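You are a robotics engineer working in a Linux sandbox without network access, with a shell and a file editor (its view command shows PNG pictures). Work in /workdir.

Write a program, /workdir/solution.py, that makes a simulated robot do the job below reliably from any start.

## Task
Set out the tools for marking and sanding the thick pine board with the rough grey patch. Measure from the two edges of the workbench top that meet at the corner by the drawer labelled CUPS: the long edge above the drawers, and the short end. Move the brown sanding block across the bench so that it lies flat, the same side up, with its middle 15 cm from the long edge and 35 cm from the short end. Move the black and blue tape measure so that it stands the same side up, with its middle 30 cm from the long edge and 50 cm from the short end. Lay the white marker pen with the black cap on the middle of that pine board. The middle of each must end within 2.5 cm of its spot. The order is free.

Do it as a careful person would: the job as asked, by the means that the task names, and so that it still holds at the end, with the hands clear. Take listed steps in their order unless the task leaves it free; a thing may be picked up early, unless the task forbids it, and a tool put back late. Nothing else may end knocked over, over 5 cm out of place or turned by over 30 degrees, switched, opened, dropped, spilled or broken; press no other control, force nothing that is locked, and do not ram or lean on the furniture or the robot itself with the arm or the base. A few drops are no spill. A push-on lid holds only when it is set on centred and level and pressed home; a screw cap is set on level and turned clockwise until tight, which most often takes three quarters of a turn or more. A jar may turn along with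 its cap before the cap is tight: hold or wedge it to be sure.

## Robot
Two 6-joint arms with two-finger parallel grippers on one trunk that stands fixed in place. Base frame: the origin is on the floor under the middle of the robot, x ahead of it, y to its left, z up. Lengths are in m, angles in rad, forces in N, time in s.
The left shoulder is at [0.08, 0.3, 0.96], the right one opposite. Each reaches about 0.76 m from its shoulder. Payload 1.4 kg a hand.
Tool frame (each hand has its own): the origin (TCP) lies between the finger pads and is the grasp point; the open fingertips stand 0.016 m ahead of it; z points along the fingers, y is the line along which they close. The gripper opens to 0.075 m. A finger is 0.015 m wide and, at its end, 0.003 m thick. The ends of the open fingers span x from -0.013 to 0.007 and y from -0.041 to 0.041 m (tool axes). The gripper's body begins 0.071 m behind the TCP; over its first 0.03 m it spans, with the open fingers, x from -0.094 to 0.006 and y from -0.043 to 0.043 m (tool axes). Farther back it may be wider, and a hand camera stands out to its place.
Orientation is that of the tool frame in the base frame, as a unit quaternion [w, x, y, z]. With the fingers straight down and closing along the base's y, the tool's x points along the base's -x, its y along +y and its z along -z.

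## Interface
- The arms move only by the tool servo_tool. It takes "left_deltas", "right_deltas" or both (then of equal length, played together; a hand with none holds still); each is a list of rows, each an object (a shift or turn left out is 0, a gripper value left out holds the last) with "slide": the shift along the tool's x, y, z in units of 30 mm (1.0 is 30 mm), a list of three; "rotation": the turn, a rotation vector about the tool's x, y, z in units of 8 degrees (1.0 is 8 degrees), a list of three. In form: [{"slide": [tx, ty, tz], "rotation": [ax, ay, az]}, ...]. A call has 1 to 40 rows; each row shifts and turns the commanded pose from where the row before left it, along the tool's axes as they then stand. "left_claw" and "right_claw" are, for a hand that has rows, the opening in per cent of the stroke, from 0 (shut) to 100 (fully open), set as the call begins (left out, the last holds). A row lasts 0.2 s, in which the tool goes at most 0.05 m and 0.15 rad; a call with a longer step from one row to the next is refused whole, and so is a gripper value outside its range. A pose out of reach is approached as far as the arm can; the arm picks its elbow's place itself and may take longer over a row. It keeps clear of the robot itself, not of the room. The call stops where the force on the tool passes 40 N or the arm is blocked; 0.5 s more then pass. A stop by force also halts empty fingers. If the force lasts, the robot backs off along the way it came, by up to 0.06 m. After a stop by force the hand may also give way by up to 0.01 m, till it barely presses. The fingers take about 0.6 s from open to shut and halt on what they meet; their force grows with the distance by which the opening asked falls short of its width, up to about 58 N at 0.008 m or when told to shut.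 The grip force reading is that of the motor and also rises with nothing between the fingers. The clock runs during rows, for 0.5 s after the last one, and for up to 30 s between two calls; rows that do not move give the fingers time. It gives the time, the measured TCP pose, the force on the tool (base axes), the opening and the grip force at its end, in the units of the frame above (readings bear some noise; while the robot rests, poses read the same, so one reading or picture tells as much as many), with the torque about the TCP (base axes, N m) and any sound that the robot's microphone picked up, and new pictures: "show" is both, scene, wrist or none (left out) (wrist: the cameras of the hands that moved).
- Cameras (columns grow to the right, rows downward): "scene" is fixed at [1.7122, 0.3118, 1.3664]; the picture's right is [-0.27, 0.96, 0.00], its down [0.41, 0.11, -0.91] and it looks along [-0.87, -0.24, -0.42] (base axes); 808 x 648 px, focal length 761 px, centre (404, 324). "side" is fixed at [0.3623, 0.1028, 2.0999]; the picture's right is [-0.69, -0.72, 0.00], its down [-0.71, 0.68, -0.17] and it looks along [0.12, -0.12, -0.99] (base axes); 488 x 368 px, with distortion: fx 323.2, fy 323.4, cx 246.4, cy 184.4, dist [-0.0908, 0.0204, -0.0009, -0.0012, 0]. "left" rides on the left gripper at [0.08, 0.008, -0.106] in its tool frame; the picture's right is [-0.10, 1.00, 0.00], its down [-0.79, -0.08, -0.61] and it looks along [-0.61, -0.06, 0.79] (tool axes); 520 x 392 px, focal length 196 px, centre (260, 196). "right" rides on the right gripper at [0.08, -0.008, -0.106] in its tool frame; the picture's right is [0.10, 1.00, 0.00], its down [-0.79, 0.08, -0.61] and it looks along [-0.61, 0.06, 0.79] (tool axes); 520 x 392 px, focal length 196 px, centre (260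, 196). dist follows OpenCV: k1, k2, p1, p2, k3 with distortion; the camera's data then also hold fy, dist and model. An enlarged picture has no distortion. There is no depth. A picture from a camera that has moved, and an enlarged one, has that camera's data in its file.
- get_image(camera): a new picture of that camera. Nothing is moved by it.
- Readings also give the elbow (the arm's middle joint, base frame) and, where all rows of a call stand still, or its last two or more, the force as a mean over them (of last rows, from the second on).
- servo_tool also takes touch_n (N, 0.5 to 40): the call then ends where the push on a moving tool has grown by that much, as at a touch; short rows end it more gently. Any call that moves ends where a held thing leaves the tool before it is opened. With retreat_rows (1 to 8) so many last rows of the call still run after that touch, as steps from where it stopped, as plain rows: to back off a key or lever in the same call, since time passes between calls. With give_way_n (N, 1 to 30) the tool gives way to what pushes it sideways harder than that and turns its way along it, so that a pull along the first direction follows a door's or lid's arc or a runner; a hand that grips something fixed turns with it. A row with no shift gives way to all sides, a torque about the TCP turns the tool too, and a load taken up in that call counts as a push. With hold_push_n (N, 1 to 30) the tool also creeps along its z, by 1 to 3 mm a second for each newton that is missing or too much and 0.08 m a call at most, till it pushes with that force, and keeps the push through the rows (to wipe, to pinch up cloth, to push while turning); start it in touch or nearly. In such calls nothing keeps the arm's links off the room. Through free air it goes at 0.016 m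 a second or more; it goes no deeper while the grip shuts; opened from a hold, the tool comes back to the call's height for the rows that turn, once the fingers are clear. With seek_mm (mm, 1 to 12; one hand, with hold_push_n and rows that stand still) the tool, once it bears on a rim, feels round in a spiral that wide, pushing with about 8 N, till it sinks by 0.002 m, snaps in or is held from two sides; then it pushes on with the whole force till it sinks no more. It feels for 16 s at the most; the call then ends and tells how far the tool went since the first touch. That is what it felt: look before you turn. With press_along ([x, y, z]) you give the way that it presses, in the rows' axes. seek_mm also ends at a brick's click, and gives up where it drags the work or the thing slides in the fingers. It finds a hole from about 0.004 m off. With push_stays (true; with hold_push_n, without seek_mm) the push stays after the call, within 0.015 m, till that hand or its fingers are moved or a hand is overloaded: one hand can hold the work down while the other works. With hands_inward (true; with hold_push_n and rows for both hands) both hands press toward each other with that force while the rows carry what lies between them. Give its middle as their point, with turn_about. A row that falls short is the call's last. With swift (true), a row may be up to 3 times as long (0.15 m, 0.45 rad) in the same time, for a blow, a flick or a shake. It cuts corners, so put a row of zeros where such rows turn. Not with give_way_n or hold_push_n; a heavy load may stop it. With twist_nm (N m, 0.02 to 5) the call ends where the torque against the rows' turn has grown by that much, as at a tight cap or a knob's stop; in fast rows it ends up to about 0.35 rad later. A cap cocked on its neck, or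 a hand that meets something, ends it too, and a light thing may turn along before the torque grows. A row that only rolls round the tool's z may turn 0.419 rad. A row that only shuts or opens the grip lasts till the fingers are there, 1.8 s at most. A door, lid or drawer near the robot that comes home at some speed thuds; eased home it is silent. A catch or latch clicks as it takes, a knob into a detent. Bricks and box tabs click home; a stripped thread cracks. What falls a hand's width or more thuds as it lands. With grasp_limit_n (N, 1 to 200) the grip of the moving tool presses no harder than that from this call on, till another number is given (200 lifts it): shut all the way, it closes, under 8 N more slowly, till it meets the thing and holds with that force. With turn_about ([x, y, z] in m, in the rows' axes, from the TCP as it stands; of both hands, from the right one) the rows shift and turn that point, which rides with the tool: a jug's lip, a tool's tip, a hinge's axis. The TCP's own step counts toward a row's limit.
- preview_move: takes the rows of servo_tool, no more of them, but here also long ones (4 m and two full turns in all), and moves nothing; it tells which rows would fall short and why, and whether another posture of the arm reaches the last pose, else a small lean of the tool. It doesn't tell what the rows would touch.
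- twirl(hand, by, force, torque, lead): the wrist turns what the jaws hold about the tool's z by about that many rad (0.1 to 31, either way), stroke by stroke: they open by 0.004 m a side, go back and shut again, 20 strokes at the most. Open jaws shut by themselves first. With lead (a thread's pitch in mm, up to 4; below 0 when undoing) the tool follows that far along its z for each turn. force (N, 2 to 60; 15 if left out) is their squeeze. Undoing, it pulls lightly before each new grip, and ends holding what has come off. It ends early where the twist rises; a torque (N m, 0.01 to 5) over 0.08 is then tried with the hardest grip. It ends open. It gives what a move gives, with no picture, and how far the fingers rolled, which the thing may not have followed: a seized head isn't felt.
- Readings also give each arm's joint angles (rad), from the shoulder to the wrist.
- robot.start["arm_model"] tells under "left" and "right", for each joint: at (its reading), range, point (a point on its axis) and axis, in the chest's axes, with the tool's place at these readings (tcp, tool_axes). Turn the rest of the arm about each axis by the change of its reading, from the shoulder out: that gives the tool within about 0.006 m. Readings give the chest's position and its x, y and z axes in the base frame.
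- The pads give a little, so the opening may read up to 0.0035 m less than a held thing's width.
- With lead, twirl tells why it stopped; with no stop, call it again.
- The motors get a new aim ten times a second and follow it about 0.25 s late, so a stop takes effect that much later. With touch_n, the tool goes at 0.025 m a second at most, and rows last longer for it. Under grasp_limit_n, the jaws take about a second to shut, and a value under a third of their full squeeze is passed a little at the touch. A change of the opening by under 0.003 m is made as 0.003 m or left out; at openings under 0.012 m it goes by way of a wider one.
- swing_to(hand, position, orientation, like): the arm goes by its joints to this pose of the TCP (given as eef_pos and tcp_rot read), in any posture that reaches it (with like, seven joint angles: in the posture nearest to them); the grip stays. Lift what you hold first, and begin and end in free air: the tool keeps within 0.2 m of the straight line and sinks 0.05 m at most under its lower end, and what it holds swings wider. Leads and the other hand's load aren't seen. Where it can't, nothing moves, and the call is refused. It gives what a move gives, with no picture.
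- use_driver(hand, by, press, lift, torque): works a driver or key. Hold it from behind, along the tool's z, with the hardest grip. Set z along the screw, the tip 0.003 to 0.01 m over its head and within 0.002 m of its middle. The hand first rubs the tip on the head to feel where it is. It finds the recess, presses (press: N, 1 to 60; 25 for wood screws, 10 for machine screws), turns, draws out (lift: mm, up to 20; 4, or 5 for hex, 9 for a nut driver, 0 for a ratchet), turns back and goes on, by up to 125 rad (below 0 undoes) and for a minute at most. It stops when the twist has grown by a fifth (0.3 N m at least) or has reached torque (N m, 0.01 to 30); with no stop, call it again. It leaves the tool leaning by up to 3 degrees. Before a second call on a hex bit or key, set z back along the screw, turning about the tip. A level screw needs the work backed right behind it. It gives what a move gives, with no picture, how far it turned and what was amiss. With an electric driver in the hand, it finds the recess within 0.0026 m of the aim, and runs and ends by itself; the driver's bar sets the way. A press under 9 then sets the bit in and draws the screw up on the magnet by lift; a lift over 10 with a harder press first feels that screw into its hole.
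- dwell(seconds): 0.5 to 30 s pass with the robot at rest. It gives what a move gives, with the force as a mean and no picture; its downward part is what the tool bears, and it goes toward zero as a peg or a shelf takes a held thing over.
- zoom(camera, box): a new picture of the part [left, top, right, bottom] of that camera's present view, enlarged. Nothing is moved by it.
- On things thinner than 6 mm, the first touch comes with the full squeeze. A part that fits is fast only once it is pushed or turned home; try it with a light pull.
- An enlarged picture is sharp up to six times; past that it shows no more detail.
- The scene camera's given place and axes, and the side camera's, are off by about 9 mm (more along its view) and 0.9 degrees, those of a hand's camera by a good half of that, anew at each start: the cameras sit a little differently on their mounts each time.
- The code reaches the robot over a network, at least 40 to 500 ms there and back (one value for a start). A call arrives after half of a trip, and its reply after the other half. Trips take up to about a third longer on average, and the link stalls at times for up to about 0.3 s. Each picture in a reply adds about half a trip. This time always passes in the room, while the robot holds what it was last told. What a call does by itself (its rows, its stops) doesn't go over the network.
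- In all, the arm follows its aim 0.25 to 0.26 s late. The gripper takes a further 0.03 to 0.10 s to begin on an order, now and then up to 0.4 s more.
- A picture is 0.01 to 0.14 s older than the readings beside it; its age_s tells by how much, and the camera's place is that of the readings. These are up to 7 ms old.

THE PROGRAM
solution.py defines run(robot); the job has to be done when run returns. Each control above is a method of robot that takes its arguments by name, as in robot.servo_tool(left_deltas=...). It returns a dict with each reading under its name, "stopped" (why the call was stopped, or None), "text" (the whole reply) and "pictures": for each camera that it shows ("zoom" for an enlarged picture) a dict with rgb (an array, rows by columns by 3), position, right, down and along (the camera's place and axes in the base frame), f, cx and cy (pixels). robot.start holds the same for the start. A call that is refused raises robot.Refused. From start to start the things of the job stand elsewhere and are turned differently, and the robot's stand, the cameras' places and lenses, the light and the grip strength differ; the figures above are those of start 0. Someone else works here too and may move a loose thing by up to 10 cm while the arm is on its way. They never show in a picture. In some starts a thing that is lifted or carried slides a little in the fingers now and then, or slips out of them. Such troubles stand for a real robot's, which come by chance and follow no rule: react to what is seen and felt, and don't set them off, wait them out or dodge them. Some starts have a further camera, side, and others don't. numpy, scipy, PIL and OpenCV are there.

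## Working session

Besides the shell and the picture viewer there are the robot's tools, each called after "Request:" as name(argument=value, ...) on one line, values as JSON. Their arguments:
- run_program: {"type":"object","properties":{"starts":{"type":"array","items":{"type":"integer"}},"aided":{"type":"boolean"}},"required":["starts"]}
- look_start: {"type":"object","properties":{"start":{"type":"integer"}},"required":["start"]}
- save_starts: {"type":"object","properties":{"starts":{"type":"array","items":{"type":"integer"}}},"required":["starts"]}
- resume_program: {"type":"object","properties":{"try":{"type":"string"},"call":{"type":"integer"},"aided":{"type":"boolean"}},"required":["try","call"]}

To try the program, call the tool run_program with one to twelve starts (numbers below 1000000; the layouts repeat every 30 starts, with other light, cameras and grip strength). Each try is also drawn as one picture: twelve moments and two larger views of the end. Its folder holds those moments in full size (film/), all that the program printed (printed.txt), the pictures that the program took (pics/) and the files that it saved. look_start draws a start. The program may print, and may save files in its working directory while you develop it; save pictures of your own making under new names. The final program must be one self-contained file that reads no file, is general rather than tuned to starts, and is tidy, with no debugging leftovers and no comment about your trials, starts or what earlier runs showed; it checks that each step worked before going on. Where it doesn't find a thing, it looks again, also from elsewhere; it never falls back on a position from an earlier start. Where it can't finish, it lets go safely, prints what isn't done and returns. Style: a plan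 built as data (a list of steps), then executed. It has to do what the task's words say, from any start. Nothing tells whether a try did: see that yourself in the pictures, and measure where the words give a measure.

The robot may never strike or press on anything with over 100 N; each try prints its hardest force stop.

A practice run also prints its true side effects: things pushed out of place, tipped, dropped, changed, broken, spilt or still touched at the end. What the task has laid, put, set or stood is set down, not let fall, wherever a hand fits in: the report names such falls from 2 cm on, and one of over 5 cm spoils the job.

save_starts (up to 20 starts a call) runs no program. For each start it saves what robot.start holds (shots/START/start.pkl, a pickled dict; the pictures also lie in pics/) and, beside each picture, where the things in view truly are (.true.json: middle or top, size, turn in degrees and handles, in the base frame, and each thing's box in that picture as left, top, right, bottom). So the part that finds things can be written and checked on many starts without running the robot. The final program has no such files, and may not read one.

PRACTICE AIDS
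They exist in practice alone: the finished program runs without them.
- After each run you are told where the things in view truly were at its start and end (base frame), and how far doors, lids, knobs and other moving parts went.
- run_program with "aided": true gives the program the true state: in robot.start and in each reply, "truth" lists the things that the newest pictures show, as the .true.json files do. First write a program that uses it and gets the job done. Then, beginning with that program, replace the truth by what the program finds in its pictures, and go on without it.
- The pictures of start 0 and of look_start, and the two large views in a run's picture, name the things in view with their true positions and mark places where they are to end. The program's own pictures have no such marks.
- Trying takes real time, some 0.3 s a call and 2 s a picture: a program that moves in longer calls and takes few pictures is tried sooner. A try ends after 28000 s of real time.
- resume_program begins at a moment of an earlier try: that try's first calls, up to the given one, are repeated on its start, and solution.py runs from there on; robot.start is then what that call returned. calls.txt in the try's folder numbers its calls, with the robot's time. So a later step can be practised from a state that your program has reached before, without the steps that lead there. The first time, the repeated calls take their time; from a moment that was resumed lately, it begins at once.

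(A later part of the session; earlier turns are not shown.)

View /workdir/runs/026_start514/film.png

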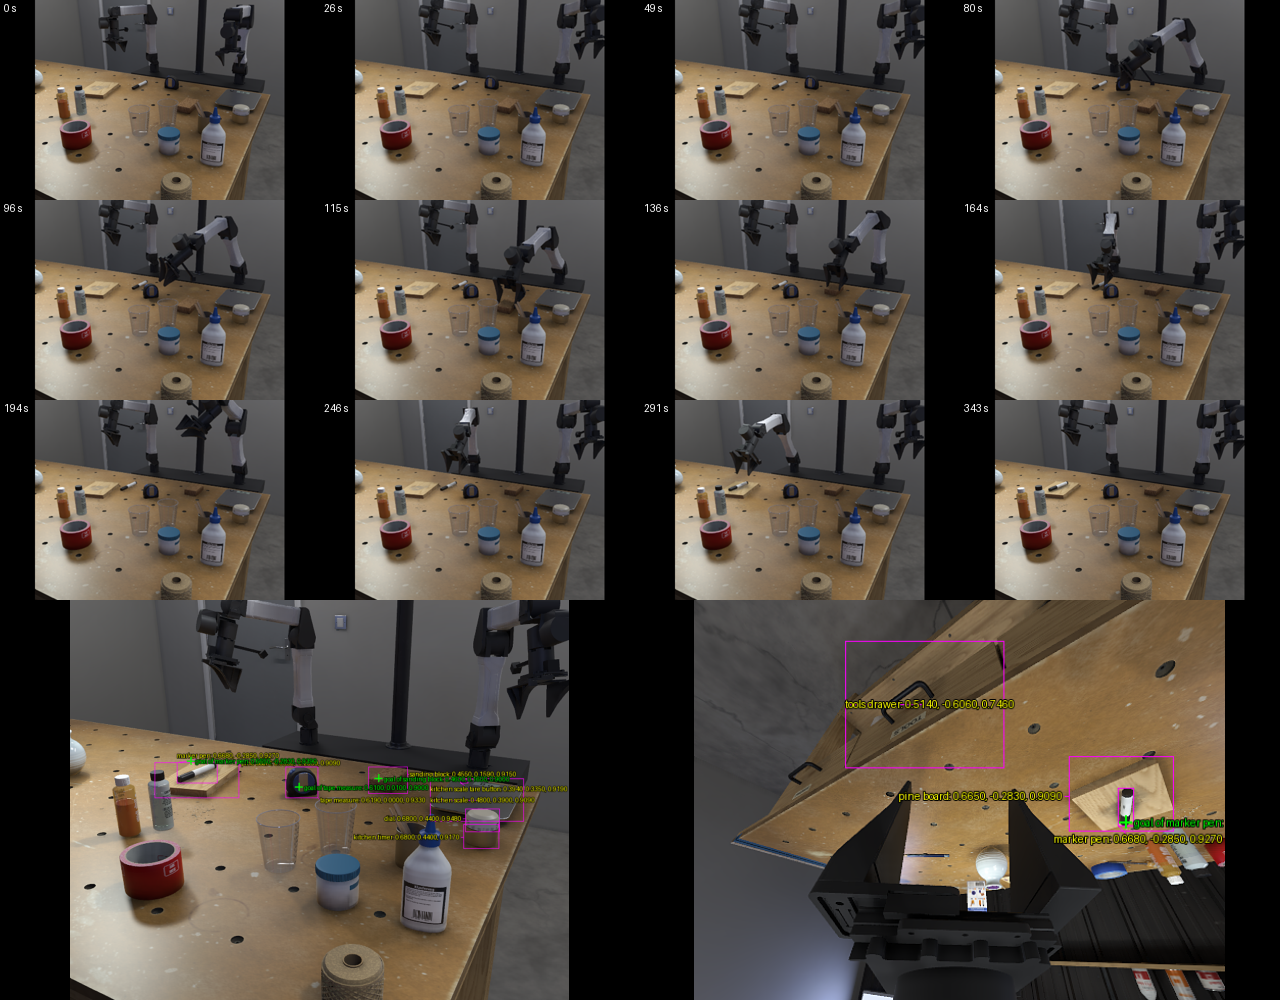

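View /workdir/runs/026_start515/film.png

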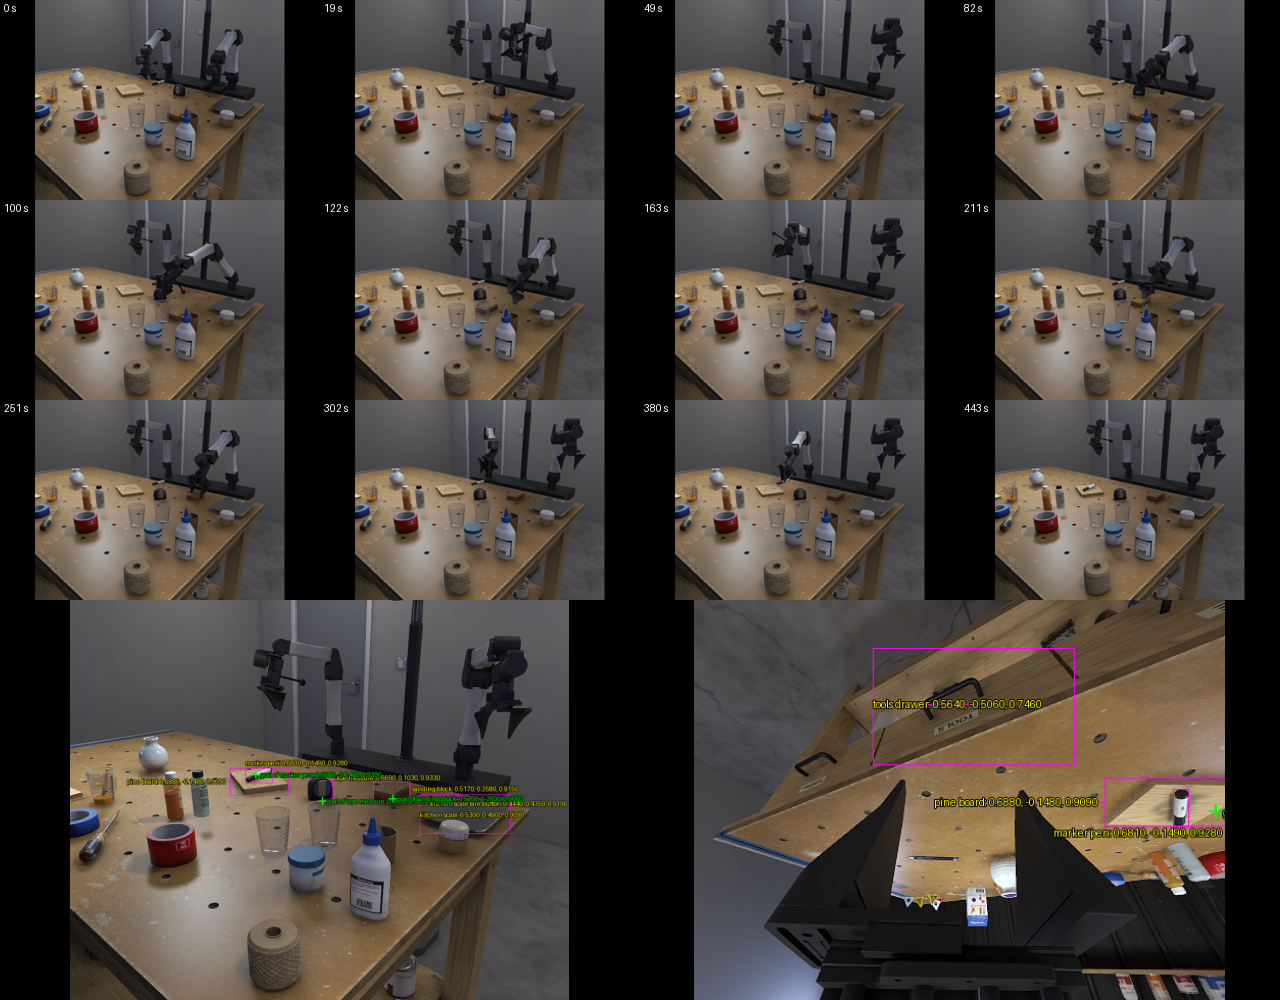

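Request:
run_program(starts=[520,521,522,523,524,525,526,527,528,529], aided=false)

```text
start 520: the program ran to its end; ended at 335 s after 188 calls; force stops 0; side effects: none; picture: runs/027_start520/film.png
truly, at the start (base frame, m): marker pen middle [0.537, -0.202, 0.909], turned 0.0 degrees; pine board middle [0.712, -0.105, 0.909], turned -76.0 degrees; tape measure middle [0.553, 0.025, 0.933], turned -90.0 degrees; workbench top [0.95, -0.47, 0.9], turned -90.0 degrees; sanding block middle [0.618, 0.192, 0.915], turned 0.0 degrees; workbench end top [0.85, 0.35, 0.9], turned -90.0 degrees; kitchen scale tare button middle [0.444, 0.385, 0.919], slid to -0.0 (shut 0.0, open 0.002); kitchen scale middle [0.53, 0.44, 0.909], turned -90.0 degrees; cups drawer middle [0.564, 0.234, 0.746], slid to 0.0 (shut 0.0, open 0.33); tape drawer middle [0.564, -0.161, 0.746], slid to 0.0 (shut 0.0, open 0.33); tools drawer middle [0.564, -0.556, 0.746], slid to 0.0 (shut 0.0, open 0.33)
truly, at the end (base frame, m): marker pen middle [0.699, -0.112, 0.928], turned 14.0 degrees; pine board middle [0.712, -0.105, 0.909], turned -76.0 degrees; tape measure middle [0.647, 0.06, 0.933], turned -31.0 degrees; workbench top [0.95, -0.47, 0.9], turned -90.0 degrees; sanding block middle [0.512, 0.207, 0.915], turned 0.0 degrees; workbench end top [0.85, 0.35, 0.9], turned -90.0 degrees; kitchen scale tare button middle [0.444, 0.385, 0.919], slid to -0.0 (shut 0.0, open 0.002); kitchen scale middle [0.53, 0.44, 0.909], turned -90.0 degrees
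truly, parts that move: kitchen scale tare button slides from 0 (shut) to 2 (open) mm: -0 at the start, -0 to -0 on the way, -0 at the end; cups drawer slides from 0 (shut) to 330 (open) mm: 0 at the start, 0 to 0 on the way, 0 at the end; tape drawer slides from 0 (shut) to 330 (open) mm: 0 at the start, 0 to 0 on the way, 0 at the end; tools drawer slides from 0 (shut) to 330 (open) mm: 0 at the start, 0 to 0 on the way, 0 at the end; dial turns from 0 (shut) to 355 (open) degrees: 0 at the start, 0 to 0 on the way, 0 at the end
Looking again: the pine board is no longer where it was.

start 521: the program ran to its end; ended at 388 s after 171 calls; force stops 0; side effects: none; picture: runs/027_start521/film.png
truly, at the start (base frame, m): marker pen middle [0.479, 0.043, 0.909], turned 0.0 degrees; pine board middle [0.694, -0.105, 0.909], turned 82.0 degrees; tape measure middle [0.596, 0.086, 0.933], turned -90.0 degrees; workbench top [0.95, -0.47, 0.9], turned -90.0 degrees; sanding block middle [0.748, 0.313, 0.915], turned 0.0 degrees; workbench end top [0.85, 0.35, 0.9], turned -90.0 degrees; kitchen scale tare button middle [0.444, 0.385, 0.919], slid to -0.0 (shut 0.0, open 0.002); kitchen scale middle [0.53, 0.44, 0.909], turned -90.0 degrees; cups drawer middle [0.564, 0.234, 0.746], slid to 0.0 (shut 0.0, open 0.33); tape drawer middle [0.564, -0.161, 0.746], slid to 0.0 (shut 0.0, open 0.33); tools drawer middle [0.564, -0.556, 0.746], slid to 0.0 (shut 0.0, open 0.33)
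truly, at the end (base frame, m): marker pen middle [0.697, -0.106, 0.928], turned 15.0 degrees; pine board middle [0.694, -0.105, 0.909], turned 82.0 degrees; tape measure middle [0.647, 0.06, 0.933], turned -30.0 degrees; workbench top [0.95, -0.47, 0.9], turned -90.0 degrees; sanding block middle [0.516, 0.205, 0.915], turned -1.0 degrees; workbench end top [0.85, 0.35, 0.9], turned -90.0 degrees; kitchen scale tare button middle [0.444, 0.385, 0.919], slid to -0.0 (shut 0.0, open 0.002); kitchen scale middle [0.53, 0.44, 0.909], turned -90.0 degrees; tools drawer middle [0.564, -0.556, 0.746], slid to 0.0 (shut 0.0, open 0.33)
truly, parts that move: kitchen scale tare button slides from 0 (shut) to 2 (open) mm: -0 at the start, -0 to -0 on the way, -0 at the end; cups drawer slides from 0 (shut) to 330 (open) mm: 0 at the start, 0 to 0 on the way, 0 at the end; tape drawer slides from 0 (shut) to 330 (open) mm: 0 at the start, 0 to 0 on the way, 0 at the end; tools drawer slides from 0 (shut) to 330 (open) mm: 0 at the start, 0 to 0 on the way, 0 at the end; dial turns from 0 (shut) to 355 (open) degrees: 0 at the start, 0 to 0 on the way, 0 at the end
Looking again: the marker pen is not in the fingers.

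start 522: the program ran to its end; ended at 251 s after 119 calls; force stops 0; side effects: none; picture: runs/027_start522/film.png
truly, at the start (base frame, m): marker pen middle [0.376, -0.095, 0.909], turned 0.0 degrees; pine board middle [0.613, -0.186, 0.909], turned -44.0 degrees; tape measure middle [0.553, 0.046, 0.933], turned -90.0 degrees; workbench top [0.9, -0.42, 0.9], turned -90.0 degrees; sanding block middle [0.59, 0.302, 0.915], turned 0.0 degrees; workbench end top [0.8, 0.4, 0.9], turned -90.0 degrees; kitchen scale tare button middle [0.394, 0.435, 0.919], slid to -0.0 (shut 0.0, open 0.002); kitchen scale middle [0.48, 0.49, 0.909], turned -90.0 degrees; cups drawer middle [0.514, 0.284, 0.746], slid to 0.0 (shut 0.0, open 0.33); tools drawer middle [0.514, -0.506, 0.746], slid to 0.0 (shut 0.0, open 0.33)
truly, at the end (base frame, m): marker pen middle [0.619, -0.188, 0.928], turned 0.0 degrees; pine board middle [0.613, -0.187, 0.909], turned -44.0 degrees; tape measure middle [0.617, 0.102, 0.933], turned -63.0 degrees; workbench top [0.9, -0.42, 0.9], turned -90.0 degrees; sanding block middle [0.466, 0.257, 0.915], turned 0.0 degrees; workbench end top [0.8, 0.4, 0.9], turned -90.0 degrees; kitchen scale tare button middle [0.394, 0.435, 0.919], slid to -0.0 (shut 0.0, open 0.002); kitchen scale middle [0.48, 0.49, 0.909], turned -90.0 degrees; tools drawer middle [0.514, -0.506, 0.746], slid to 0.0 (shut 0.0, open 0.33); dial middle [0.68, 0.54, 0.948], turned to 0.0 degrees (shut 0.0, open 355.0); kitchen timer middle [0.68, 0.54, 0.917], turned -75.0 degrees
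truly, parts that move: kitchen scale tare button slides from 0 (shut) to 2 (open) mm: -0 at the start, -0 to -0 on the way, -0 at the end; cups drawer slides from 0 (shut) to 330 (open) mm: 0 at the start, 0 to 0 on the way, 0 at the end; tools drawer slides from 0 (shut) to 330 (open) mm: 0 at the start, 0 to 0 on the way, 0 at the end; tape drawer slides from 0 (shut) to 330 (open) mm: 0 at the start, 0 to 0 on the way, 0 at the end; dial turns from 0 (shut) to 355 (open) degrees: 0 at the start, 0 to 0 on the way, 0 at the end

start 523: the program ran to its end; ended at 280 s after 141 calls; force stops 0; side effects: none; picture: runs/027_start523/film.png
truly, at the start (base frame, m): marker pen middle [0.403, -0.152, 0.909], turned 0.0 degrees; pine board middle [0.614, -0.247, 0.909], turned -100.0 degrees; tape measure middle [0.504, 0.034, 0.933], turned -90.0 degrees; workbench top [0.9, -0.47, 0.9], turned -90.0 degrees; sanding block middle [0.586, 0.23, 0.915], turned 0.0 degrees; workbench end top [0.8, 0.35, 0.9], turned -90.0 degrees; kitchen scale tare button middle [0.394, 0.385, 0.919], slid to -0.0 (shut 0.0, open 0.002); kitchen scale middle [0.48, 0.44, 0.909], turned -90.0 degrees; cups drawer middle [0.514, 0.234, 0.746], slid to 0.0 (shut 0.0, open 0.33); tools drawer middle [0.514, -0.556, 0.746], slid to 0.0 (shut 0.0, open 0.33); dial middle [0.68, 0.49, 0.948], turned to 0.0 degrees (shut 0.0, open 355.0); kitchen timer middle [0.68, 0.49, 0.917], turned -75.0 degrees
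truly, at the end (base frame, m): marker pen middle [0.619, -0.248, 0.928], turned -31.0 degrees; pine board middle [0.613, -0.249, 0.909], turned -100.0 degrees; tape measure middle [0.612, 0.052, 0.933], turned -45.0 degrees; workbench top [0.9, -0.47, 0.9], turned -90.0 degrees; sanding block middle [0.463, 0.207, 0.915], turned 0.0 degrees; workbench end top [0.8, 0.35, 0.9], turned -90.0 degrees; kitchen scale tare button middle [0.394, 0.385, 0.919], slid to -0.0 (shut 0.0, open 0.002); kitchen scale middle [0.48, 0.44, 0.909], turned -90.0 degrees; tools drawer middle [0.514, -0.556, 0.746], slid to 0.0 (shut 0.0, open 0.33); dial middle [0.68, 0.49, 0.948], turned to 0.0 degrees (shut 0.0, open 355.0); kitchen timer middle [0.68, 0.49, 0.917], turned -75.0 degrees
truly, parts that move: kitchen scale tare button slides from 0 (shut) to 2 (open) mm: -0 at the start, -0 to -0 on the way, -0 at the end; cups drawer slides from 0 (shut) to 330 (open) mm: 0 at the start, 0 to 0 on the way, 0 at the end; tools drawer slides from 0 (shut) to 330 (open) mm: 0 at the start, 0 to 0 on the way, 0 at the end; dial turns from 0 (shut) to 355 (open) degrees: 0 at the start, 0 to 0 on the way, 0 at the end; tape drawer slides from 0 (shut) to 330 (open) mm: 0 at the start, 0 to 0 on the way, 0 at the end
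Looking again: the marker pen is no longer where it was.

start 524: the program ran to its end; ended at 275 s after 137 calls; force stops 0; side effects: none; picture: runs/027_start524/film.png
truly, at the start (base frame, m): marker pen middle [0.444, 0.012, 0.909], turned 0.0 degrees; pine board middle [0.462, -0.194, 0.909], turned 40.0 degrees; tape measure middle [0.536, 0.089, 0.933], turned -90.0 degrees; workbench top [0.9, -0.42, 0.9], turned -90.0 degrees; sanding block middle [0.682, 0.283, 0.915], turned 0.0 degrees; workbench end top [0.8, 0.4, 0.9], turned -90.0 degrees; kitchen scale tare button middle [0.394, 0.435, 0.919], slid to -0.0 (shut 0.0, open 0.002); kitchen scale middle [0.48, 0.49, 0.909], turned -90.0 degrees; cups drawer middle [0.514, 0.284, 0.746], slid to 0.0 (shut 0.0, open 0.33); tools drawer middle [0.514, -0.506, 0.746], slid to 0.0 (shut 0.0, open 0.33)
truly, at the end (base frame, m): marker pen middle [0.465, -0.209, 0.927], turned -1.0 degrees; pine board middle [0.462, -0.201, 0.909], turned 40.0 degrees; tape measure middle [0.611, 0.105, 0.933], turned -62.0 degrees; workbench top [0.9, -0.42, 0.9], turned -90.0 degrees; sanding block middle [0.462, 0.256, 0.915], turned 0.0 degrees; workbench end top [0.8, 0.4, 0.9], turned -90.0 degrees; kitchen scale tare button middle [0.394, 0.435, 0.919], slid to -0.0 (shut 0.0, open 0.002); kitchen scale middle [0.48, 0.49, 0.909], turned -90.0 degrees; tools drawer middle [0.514, -0.506, 0.746], slid to 0.0 (shut 0.0, open 0.33); dial middle [0.68, 0.54, 0.948], turned to 0.0 degrees (shut 0.0, open 355.0); kitchen timer middle [0.68, 0.54, 0.917], turned -75.0 degrees
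truly, parts that move: kitchen scale tare button slides from 0 (shut) to 2 (open) mm: -0 at the start, -0 to -0 on the way, -0 at the end; cups drawer slides from 0 (shut) to 330 (open) mm: 0 at the start, 0 to 0 on the way, 0 at the end; tools drawer slides from 0 (shut) to 330 (open) mm: 0 at the start, 0 to 0 on the way, 0 at the end; tape drawer slides from 0 (shut) to 330 (open) mm: 0 at the start, 0 to 0 on the way, 0 at the end; dial turns from 0 (shut) to 355 (open) degrees: 0 at the start, 0 to 0 on the way, 0 at the end
Looking again: the sanding block is no longer where it was.
Looking again: the marker pen is not where it was put.

start 525: the program ran to its end; ended at 349 s after 174 calls; force stops 0; side effects: none; picture: runs/027_start525/film.png
truly, at the start (base frame, m): marker pen middle [0.497, -0.098, 0.909], turned 0.0 degrees; pine board middle [0.696, -0.184, 0.909], turned 81.0 degrees; tape measure middle [0.497, 0.05, 0.933], turned -90.0 degrees; workbench top [0.95, -0.52, 0.9], turned -90.0 degrees; sanding block middle [0.771, 0.138, 0.915], turned 0.0 degrees; workbench end top [0.85, 0.3, 0.9], turned -90.0 degrees; kitchen scale tare button middle [0.444, 0.335, 0.919], slid to -0.0 (shut 0.0, open 0.002); kitchen scale middle [0.53, 0.39, 0.909], turned -90.0 degrees; tape drawer middle [0.564, -0.211, 0.746], slid to 0.0 (shut 0.0, open 0.33); cups drawer middle [0.564, 0.184, 0.746], slid to 0.0 (shut 0.0, open 0.33); tools drawer middle [0.564, -0.606, 0.746], slid to 0.0 (shut 0.0, open 0.33); kitchen timer middle [0.73, 0.44, 0.917], turned -75.0 degrees
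truly, at the end (base frame, m): marker pen middle [0.698, -0.185, 0.928], turned 0.0 degrees; pine board middle [0.696, -0.184, 0.909], turned 81.0 degrees; tape measure middle [0.665, 0.005, 0.933], turned -29.0 degrees; workbench top [0.95, -0.52, 0.9], turned -90.0 degrees; sanding block middle [0.517, 0.155, 0.915], turned 0.0 degrees; workbench end top [0.85, 0.3, 0.9], turned -90.0 degrees; kitchen scale tare button middle [0.444, 0.335, 0.919], slid to -0.0 (shut 0.0, open 0.002); kitchen scale middle [0.53, 0.39, 0.909], turned -90.0 degrees
truly, parts that move: kitchen scale tare button slides from 0 (shut) to 2 (open) mm: -0 at the start, -0 to -0 on the way, -0 at the end; tape drawer slides from 0 (shut) to 330 (open) mm: 0 at the start, 0 to 0 on the way, 0 at the end; cups drawer slides from 0 (shut) to 330 (open) mm: 0 at the start, 0 to 0 on the way, 0 at the end; tools drawer slides from 0 (shut) to 330 (open) mm: 0 at the start, 0 to 0 on the way, 0 at the end; dial turns from 0 (shut) to 355 (open) degrees: 0 at the start, 0 to 0 on the way, 0 at the end
Looking again: the sanding block is no longer where it was.

start 526: the program ran to its end; ended at 253 s after 135 calls; force stops 0; side effects: none; picture: runs/027_start526/film.png
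truly, at the start (base frame, m): marker pen middle [0.378, -0.144, 0.909], turned 0.0 degrees; pine board middle [0.715, -0.248, 0.909], turned 107.0 degrees; tape measure middle [0.455, -0.058, 0.933], turned -90.0 degrees; workbench top [0.9, -0.57, 0.9], turned -90.0 degrees; sanding block middle [0.73, 0.104, 0.915], turned 0.0 degrees; workbench end top [0.8, 0.25, 0.9], turned -90.0 degrees; kitchen scale tare button middle [0.394, 0.285, 0.919], slid to -0.0 (shut 0.0, open 0.002); kitchen scale middle [0.48, 0.34, 0.909], turned -90.0 degrees; cups drawer middle [0.514, 0.134, 0.746], slid to 0.0 (shut 0.0, open 0.33); dial middle [0.68, 0.39, 0.948], turned to 0.0 degrees (shut 0.0, open 355.0); kitchen timer middle [0.68, 0.39, 0.917], turned -75.0 degrees; tools drawer middle [0.514, -0.656, 0.746], slid to 0.0 (shut 0.0, open 0.33); tape drawer middle [0.514, -0.261, 0.746], slid to 0.0 (shut 0.0, open 0.33)
truly, at the end (base frame, m): marker pen middle [0.707, -0.249, 0.927], turned -3.0 degrees; pine board middle [0.72, -0.248, 0.909], turned 106.0 degrees; tape measure middle [0.617, -0.041, 0.933], turned -121.0 degrees; workbench top [0.9, -0.57, 0.9], turned -90.0 degrees; sanding block middle [0.469, 0.105, 0.915], turned 2.0 degrees; workbench end top [0.8, 0.25, 0.9], turned -90.0 degrees; kitchen scale tare button middle [0.394, 0.285, 0.919], slid to -0.0 (shut 0.0, open 0.002); kitchen scale middle [0.48, 0.34, 0.909], turned -90.0 degrees; dial middle [0.68, 0.39, 0.948], turned to 0.0 degrees (shut 0.0, open 355.0); kitchen timer middle [0.68, 0.39, 0.917], turned -75.0 degrees
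truly, parts that move: kitchen scale tare button slides from 0 (shut) to 2 (open) mm: -0 at the start, -0 to -0 on the way, -0 at the end; cups drawer slides from 0 (shut) to 330 (open) mm: 0 at the start, 0 to 0 on the way, 0 at the end; dial turns from 0 (shut) to 355 (open) degrees: 0 at the start, 0 to 0 on the way, 0 at the end; tools drawer slides from 0 (shut) to 330 (open) mm: 0 at the start, 0 to 0 on the way, 0 at the end; tape drawer slides from 0 (shut) to 330 (open) mm: 0 at the start, 0 to 0 on the way, 0 at the end

start 527: the program ran to its end; ended at 230 s after 121 calls; force stops 0; side effects: none; picture: runs/027_start527/film.png
truly, at the start (base frame, m): marker pen middle [0.397, -0.199, 0.909], turned 0.0 degrees; pine board middle [0.67, -0.18, 0.909], turned -69.0 degrees; tape measure middle [0.479, -0.04, 0.933], turned -90.0 degrees; workbench top [0.9, -0.47, 0.9], turned -90.0 degrees; sanding block middle [0.698, 0.303, 0.915], turned 0.0 degrees; workbench end top [0.8, 0.35, 0.9], turned -90.0 degrees; kitchen scale tare button middle [0.394, 0.385, 0.919], slid to -0.0 (shut 0.0, open 0.002); kitchen scale middle [0.48, 0.44, 0.909], turned -90.0 degrees; cups drawer middle [0.514, 0.234, 0.746], slid to 0.0 (shut 0.0, open 0.33); tools drawer middle [0.514, -0.556, 0.746], slid to 0.0 (shut 0.0, open 0.33); dial middle [0.68, 0.49, 0.948], turned to 0.0 degrees (shut 0.0, open 355.0); kitchen timer middle [0.68, 0.49, 0.917], turned -75.0 degrees
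truly, at the end (base frame, m): marker pen middle [0.67, -0.181, 0.928], turned 1.0 degrees; pine board middle [0.67, -0.18, 0.909], turned -69.0 degrees; tape measure middle [0.613, 0.051, 0.933], turned -61.0 degrees; workbench top [0.9, -0.47, 0.9], turned -90.0 degrees; sanding block middle [0.459, 0.208, 0.915], turned 0.0 degrees; workbench end top [0.8, 0.35, 0.9], turned -90.0 degrees; kitchen scale tare button middle [0.394, 0.385, 0.919], slid to -0.0 (shut 0.0, open 0.002); kitchen scale middle [0.48, 0.44, 0.909], turned -90.0 degrees; tools drawer middle [0.514, -0.556, 0.746], slid to 0.0 (shut 0.0, open 0.33); dial middle [0.68, 0.49, 0.948], turned to 0.0 degrees (shut 0.0, open 355.0); kitchen timer middle [0.68, 0.49, 0.917], turned -75.0 degrees
truly, parts that move: kitchen scale tare button slides from 0 (shut) to 2 (open) mm: -0 at the start, -0 to -0 on the way, -0 at the end; cups drawer slides from 0 (shut) to 330 (open) mm: 0 at the start, 0 to 0 on the way, 0 at the end; tools drawer slides from 0 (shut) to 330 (open) mm: 0 at the start, 0 to 0 on the way, 0 at the end; dial turns from 0 (shut) to 355 (open) degrees: 0 at the start, 0 to 0 on the way, 0 at the end; tape drawer slides from 0 (shut) to 330 (open) mm: 0 at the start, 0 to 0 on the way, 0 at the end

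start 528: the program ran to its end; ended at 221 s after 119 calls; force stops 0; side effects: none; picture: runs/027_start528/film.png
truly, at the start (base frame, m): marker pen middle [0.373, -0.15, 0.909], turned 0.0 degrees; pine board middle [0.575, -0.236, 0.909], turned -50.0 degrees; tape measure middle [0.465, -0.049, 0.933], turned -90.0 degrees; workbench top [0.9, -0.57, 0.9], turned -90.0 degrees; sanding block middle [0.605, 0.198, 0.915], turned 0.0 degrees; workbench end top [0.8, 0.25, 0.9], turned -90.0 degrees; kitchen scale tare button middle [0.394, 0.285, 0.919], slid to -0.0 (shut 0.0, open 0.002); kitchen scale middle [0.48, 0.34, 0.909], turned -90.0 degrees; cups drawer middle [0.514, 0.134, 0.746], slid to 0.0 (shut 0.0, open 0.33); dial middle [0.68, 0.39, 0.948], turned to 0.0 degrees (shut 0.0, open 355.0); kitchen timer middle [0.68, 0.39, 0.917], turned -75.0 degrees; tools drawer middle [0.514, -0.656, 0.746], slid to 0.0 (shut 0.0, open 0.33); tape drawer middle [0.514, -0.261, 0.746], slid to 0.0 (shut 0.0, open 0.33)
truly, at the end (base frame, m): marker pen middle [0.573, -0.237, 0.928], turned 0.0 degrees; pine board middle [0.575, -0.236, 0.909], turned -50.0 degrees; tape measure middle [0.612, -0.044, 0.933], turned -135.0 degrees; workbench top [0.9, -0.57, 0.9], turned -90.0 degrees; sanding block middle [0.467, 0.109, 0.915], turned 0.0 degrees; workbench end top [0.8, 0.25, 0.9], turned -90.0 degrees; kitchen scale tare button middle [0.394, 0.285, 0.919], slid to -0.0 (shut 0.0, open 0.002); kitchen scale middle [0.48, 0.34, 0.909], turned -90.0 degrees; dial middle [0.68, 0.39, 0.948], turned to 0.0 degrees (shut 0.0, open 355.0); kitchen timer middle [0.68, 0.39, 0.917], turned -75.0 degrees; tape drawer middle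 [0.514, -0.261, 0.746], slid to 0.0 (shut 0.0, open 0.33)
truly, parts that move: kitchen scale tare button slides from 0 (shut) to 2 (open) mm: -0 at the start, -0 to -0 on the way, -0 at the end; cups drawer slides from 0 (shut) to 330 (open) mm: 0 at the start, 0 to 0 on the way, 0 at the end; dial turns from 0 (shut) to 355 (open) degrees: 0 at the start, 0 to 0 on the way, 0 at the end; tools drawer slides from 0 (shut) to 330 (open) mm: 0 at the start, 0 to 0 on the way, 0 at the end; tape drawer slides from 0 (shut) to 330 (open) mm: 0 at the start, 0 to 0 on the way, 0 at the end

start 529: the program ran to its end; ended at 302 s after 157 calls; force stops 0; side effects: none; picture: runs/027_start529/film.png
truly, at the start (base frame, m): marker pen middle [0.391, -0.275, 0.909], turned 0.0 degrees; pine board middle [0.603, -0.244, 0.909], turned -124.0 degrees; tape measure middle [0.523, 0.029, 0.933], turned -90.0 degrees; workbench top [0.9, -0.47, 0.9], turned -90.0 degrees; sanding block middle [0.644, 0.239, 0.915], turned 0.0 degrees; workbench end top [0.8, 0.35, 0.9], turned -90.0 degrees; kitchen scale tare button middle [0.394, 0.385, 0.919], slid to -0.0 (shut 0.0, open 0.002); kitchen scale middle [0.48, 0.44, 0.909], turned -90.0 degrees; cups drawer middle [0.514, 0.234, 0.746], slid to 0.0 (shut 0.0, open 0.33); tools drawer middle [0.514, -0.556, 0.746], slid to 0.0 (shut 0.0, open 0.33); dial middle [0.68, 0.49, 0.948], turned to 0.0 degrees (shut 0.0, open 355.0); kitchen timer middle [0.68, 0.49, 0.917], turned -75.0 degrees
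truly, at the end (base frame, m): marker pen middle [0.603, -0.245, 0.928], turned 0.0 degrees; pine board middle [0.603, -0.244, 0.909], turned -125.0 degrees; tape measure middle [0.612, 0.051, 0.933], turned -61.0 degrees; workbench top [0.9, -0.47, 0.9], turned -90.0 degrees; sanding block middle [0.462, 0.204, 0.915], turned 0.0 degrees; workbench end top [0.8, 0.35, 0.9], turned -90.0 degrees; kitchen scale tare button middle [0.394, 0.385, 0.919], slid to -0.0 (shut 0.0, open 0.002); kitchen scale middle [0.48, 0.44, 0.909], turned -90.0 degrees; tools drawer middle [0.514, -0.556, 0.746], slid to 0.0 (shut 0.0, open 0.33); dial middle [0.68, 0.49, 0.948], turned to 0.0 degrees (shut 0.0, open 355.0); kitchen timer middle [0.68, 0.49, 0.917], turned -75.0 degrees
truly, parts that move: kitchen scale tare button slides from 0 (shut) to 2 (open) mm: -0 at the start, -0 to -0 on the way, -0 at the end; cups drawer slides from 0 (shut) to 330 (open) mm: 0 at the start, 0 to 0 on the way, 0 at the end; tools drawer slides from 0 (shut) to 330 (open) mm: 0 at the start, 0 to 0 on the way, 0 at the end; dial turns from 0 (shut) to 355 (open) degrees: 0 at the start, 0 to 0 on the way, 0 at the end; tape drawer slides from 0 (shut) to 330 (open) mm: 0 at the start, 0 to 0 on the way, 0 at the end
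Looking again: the sanding block is not in the fingers.
```

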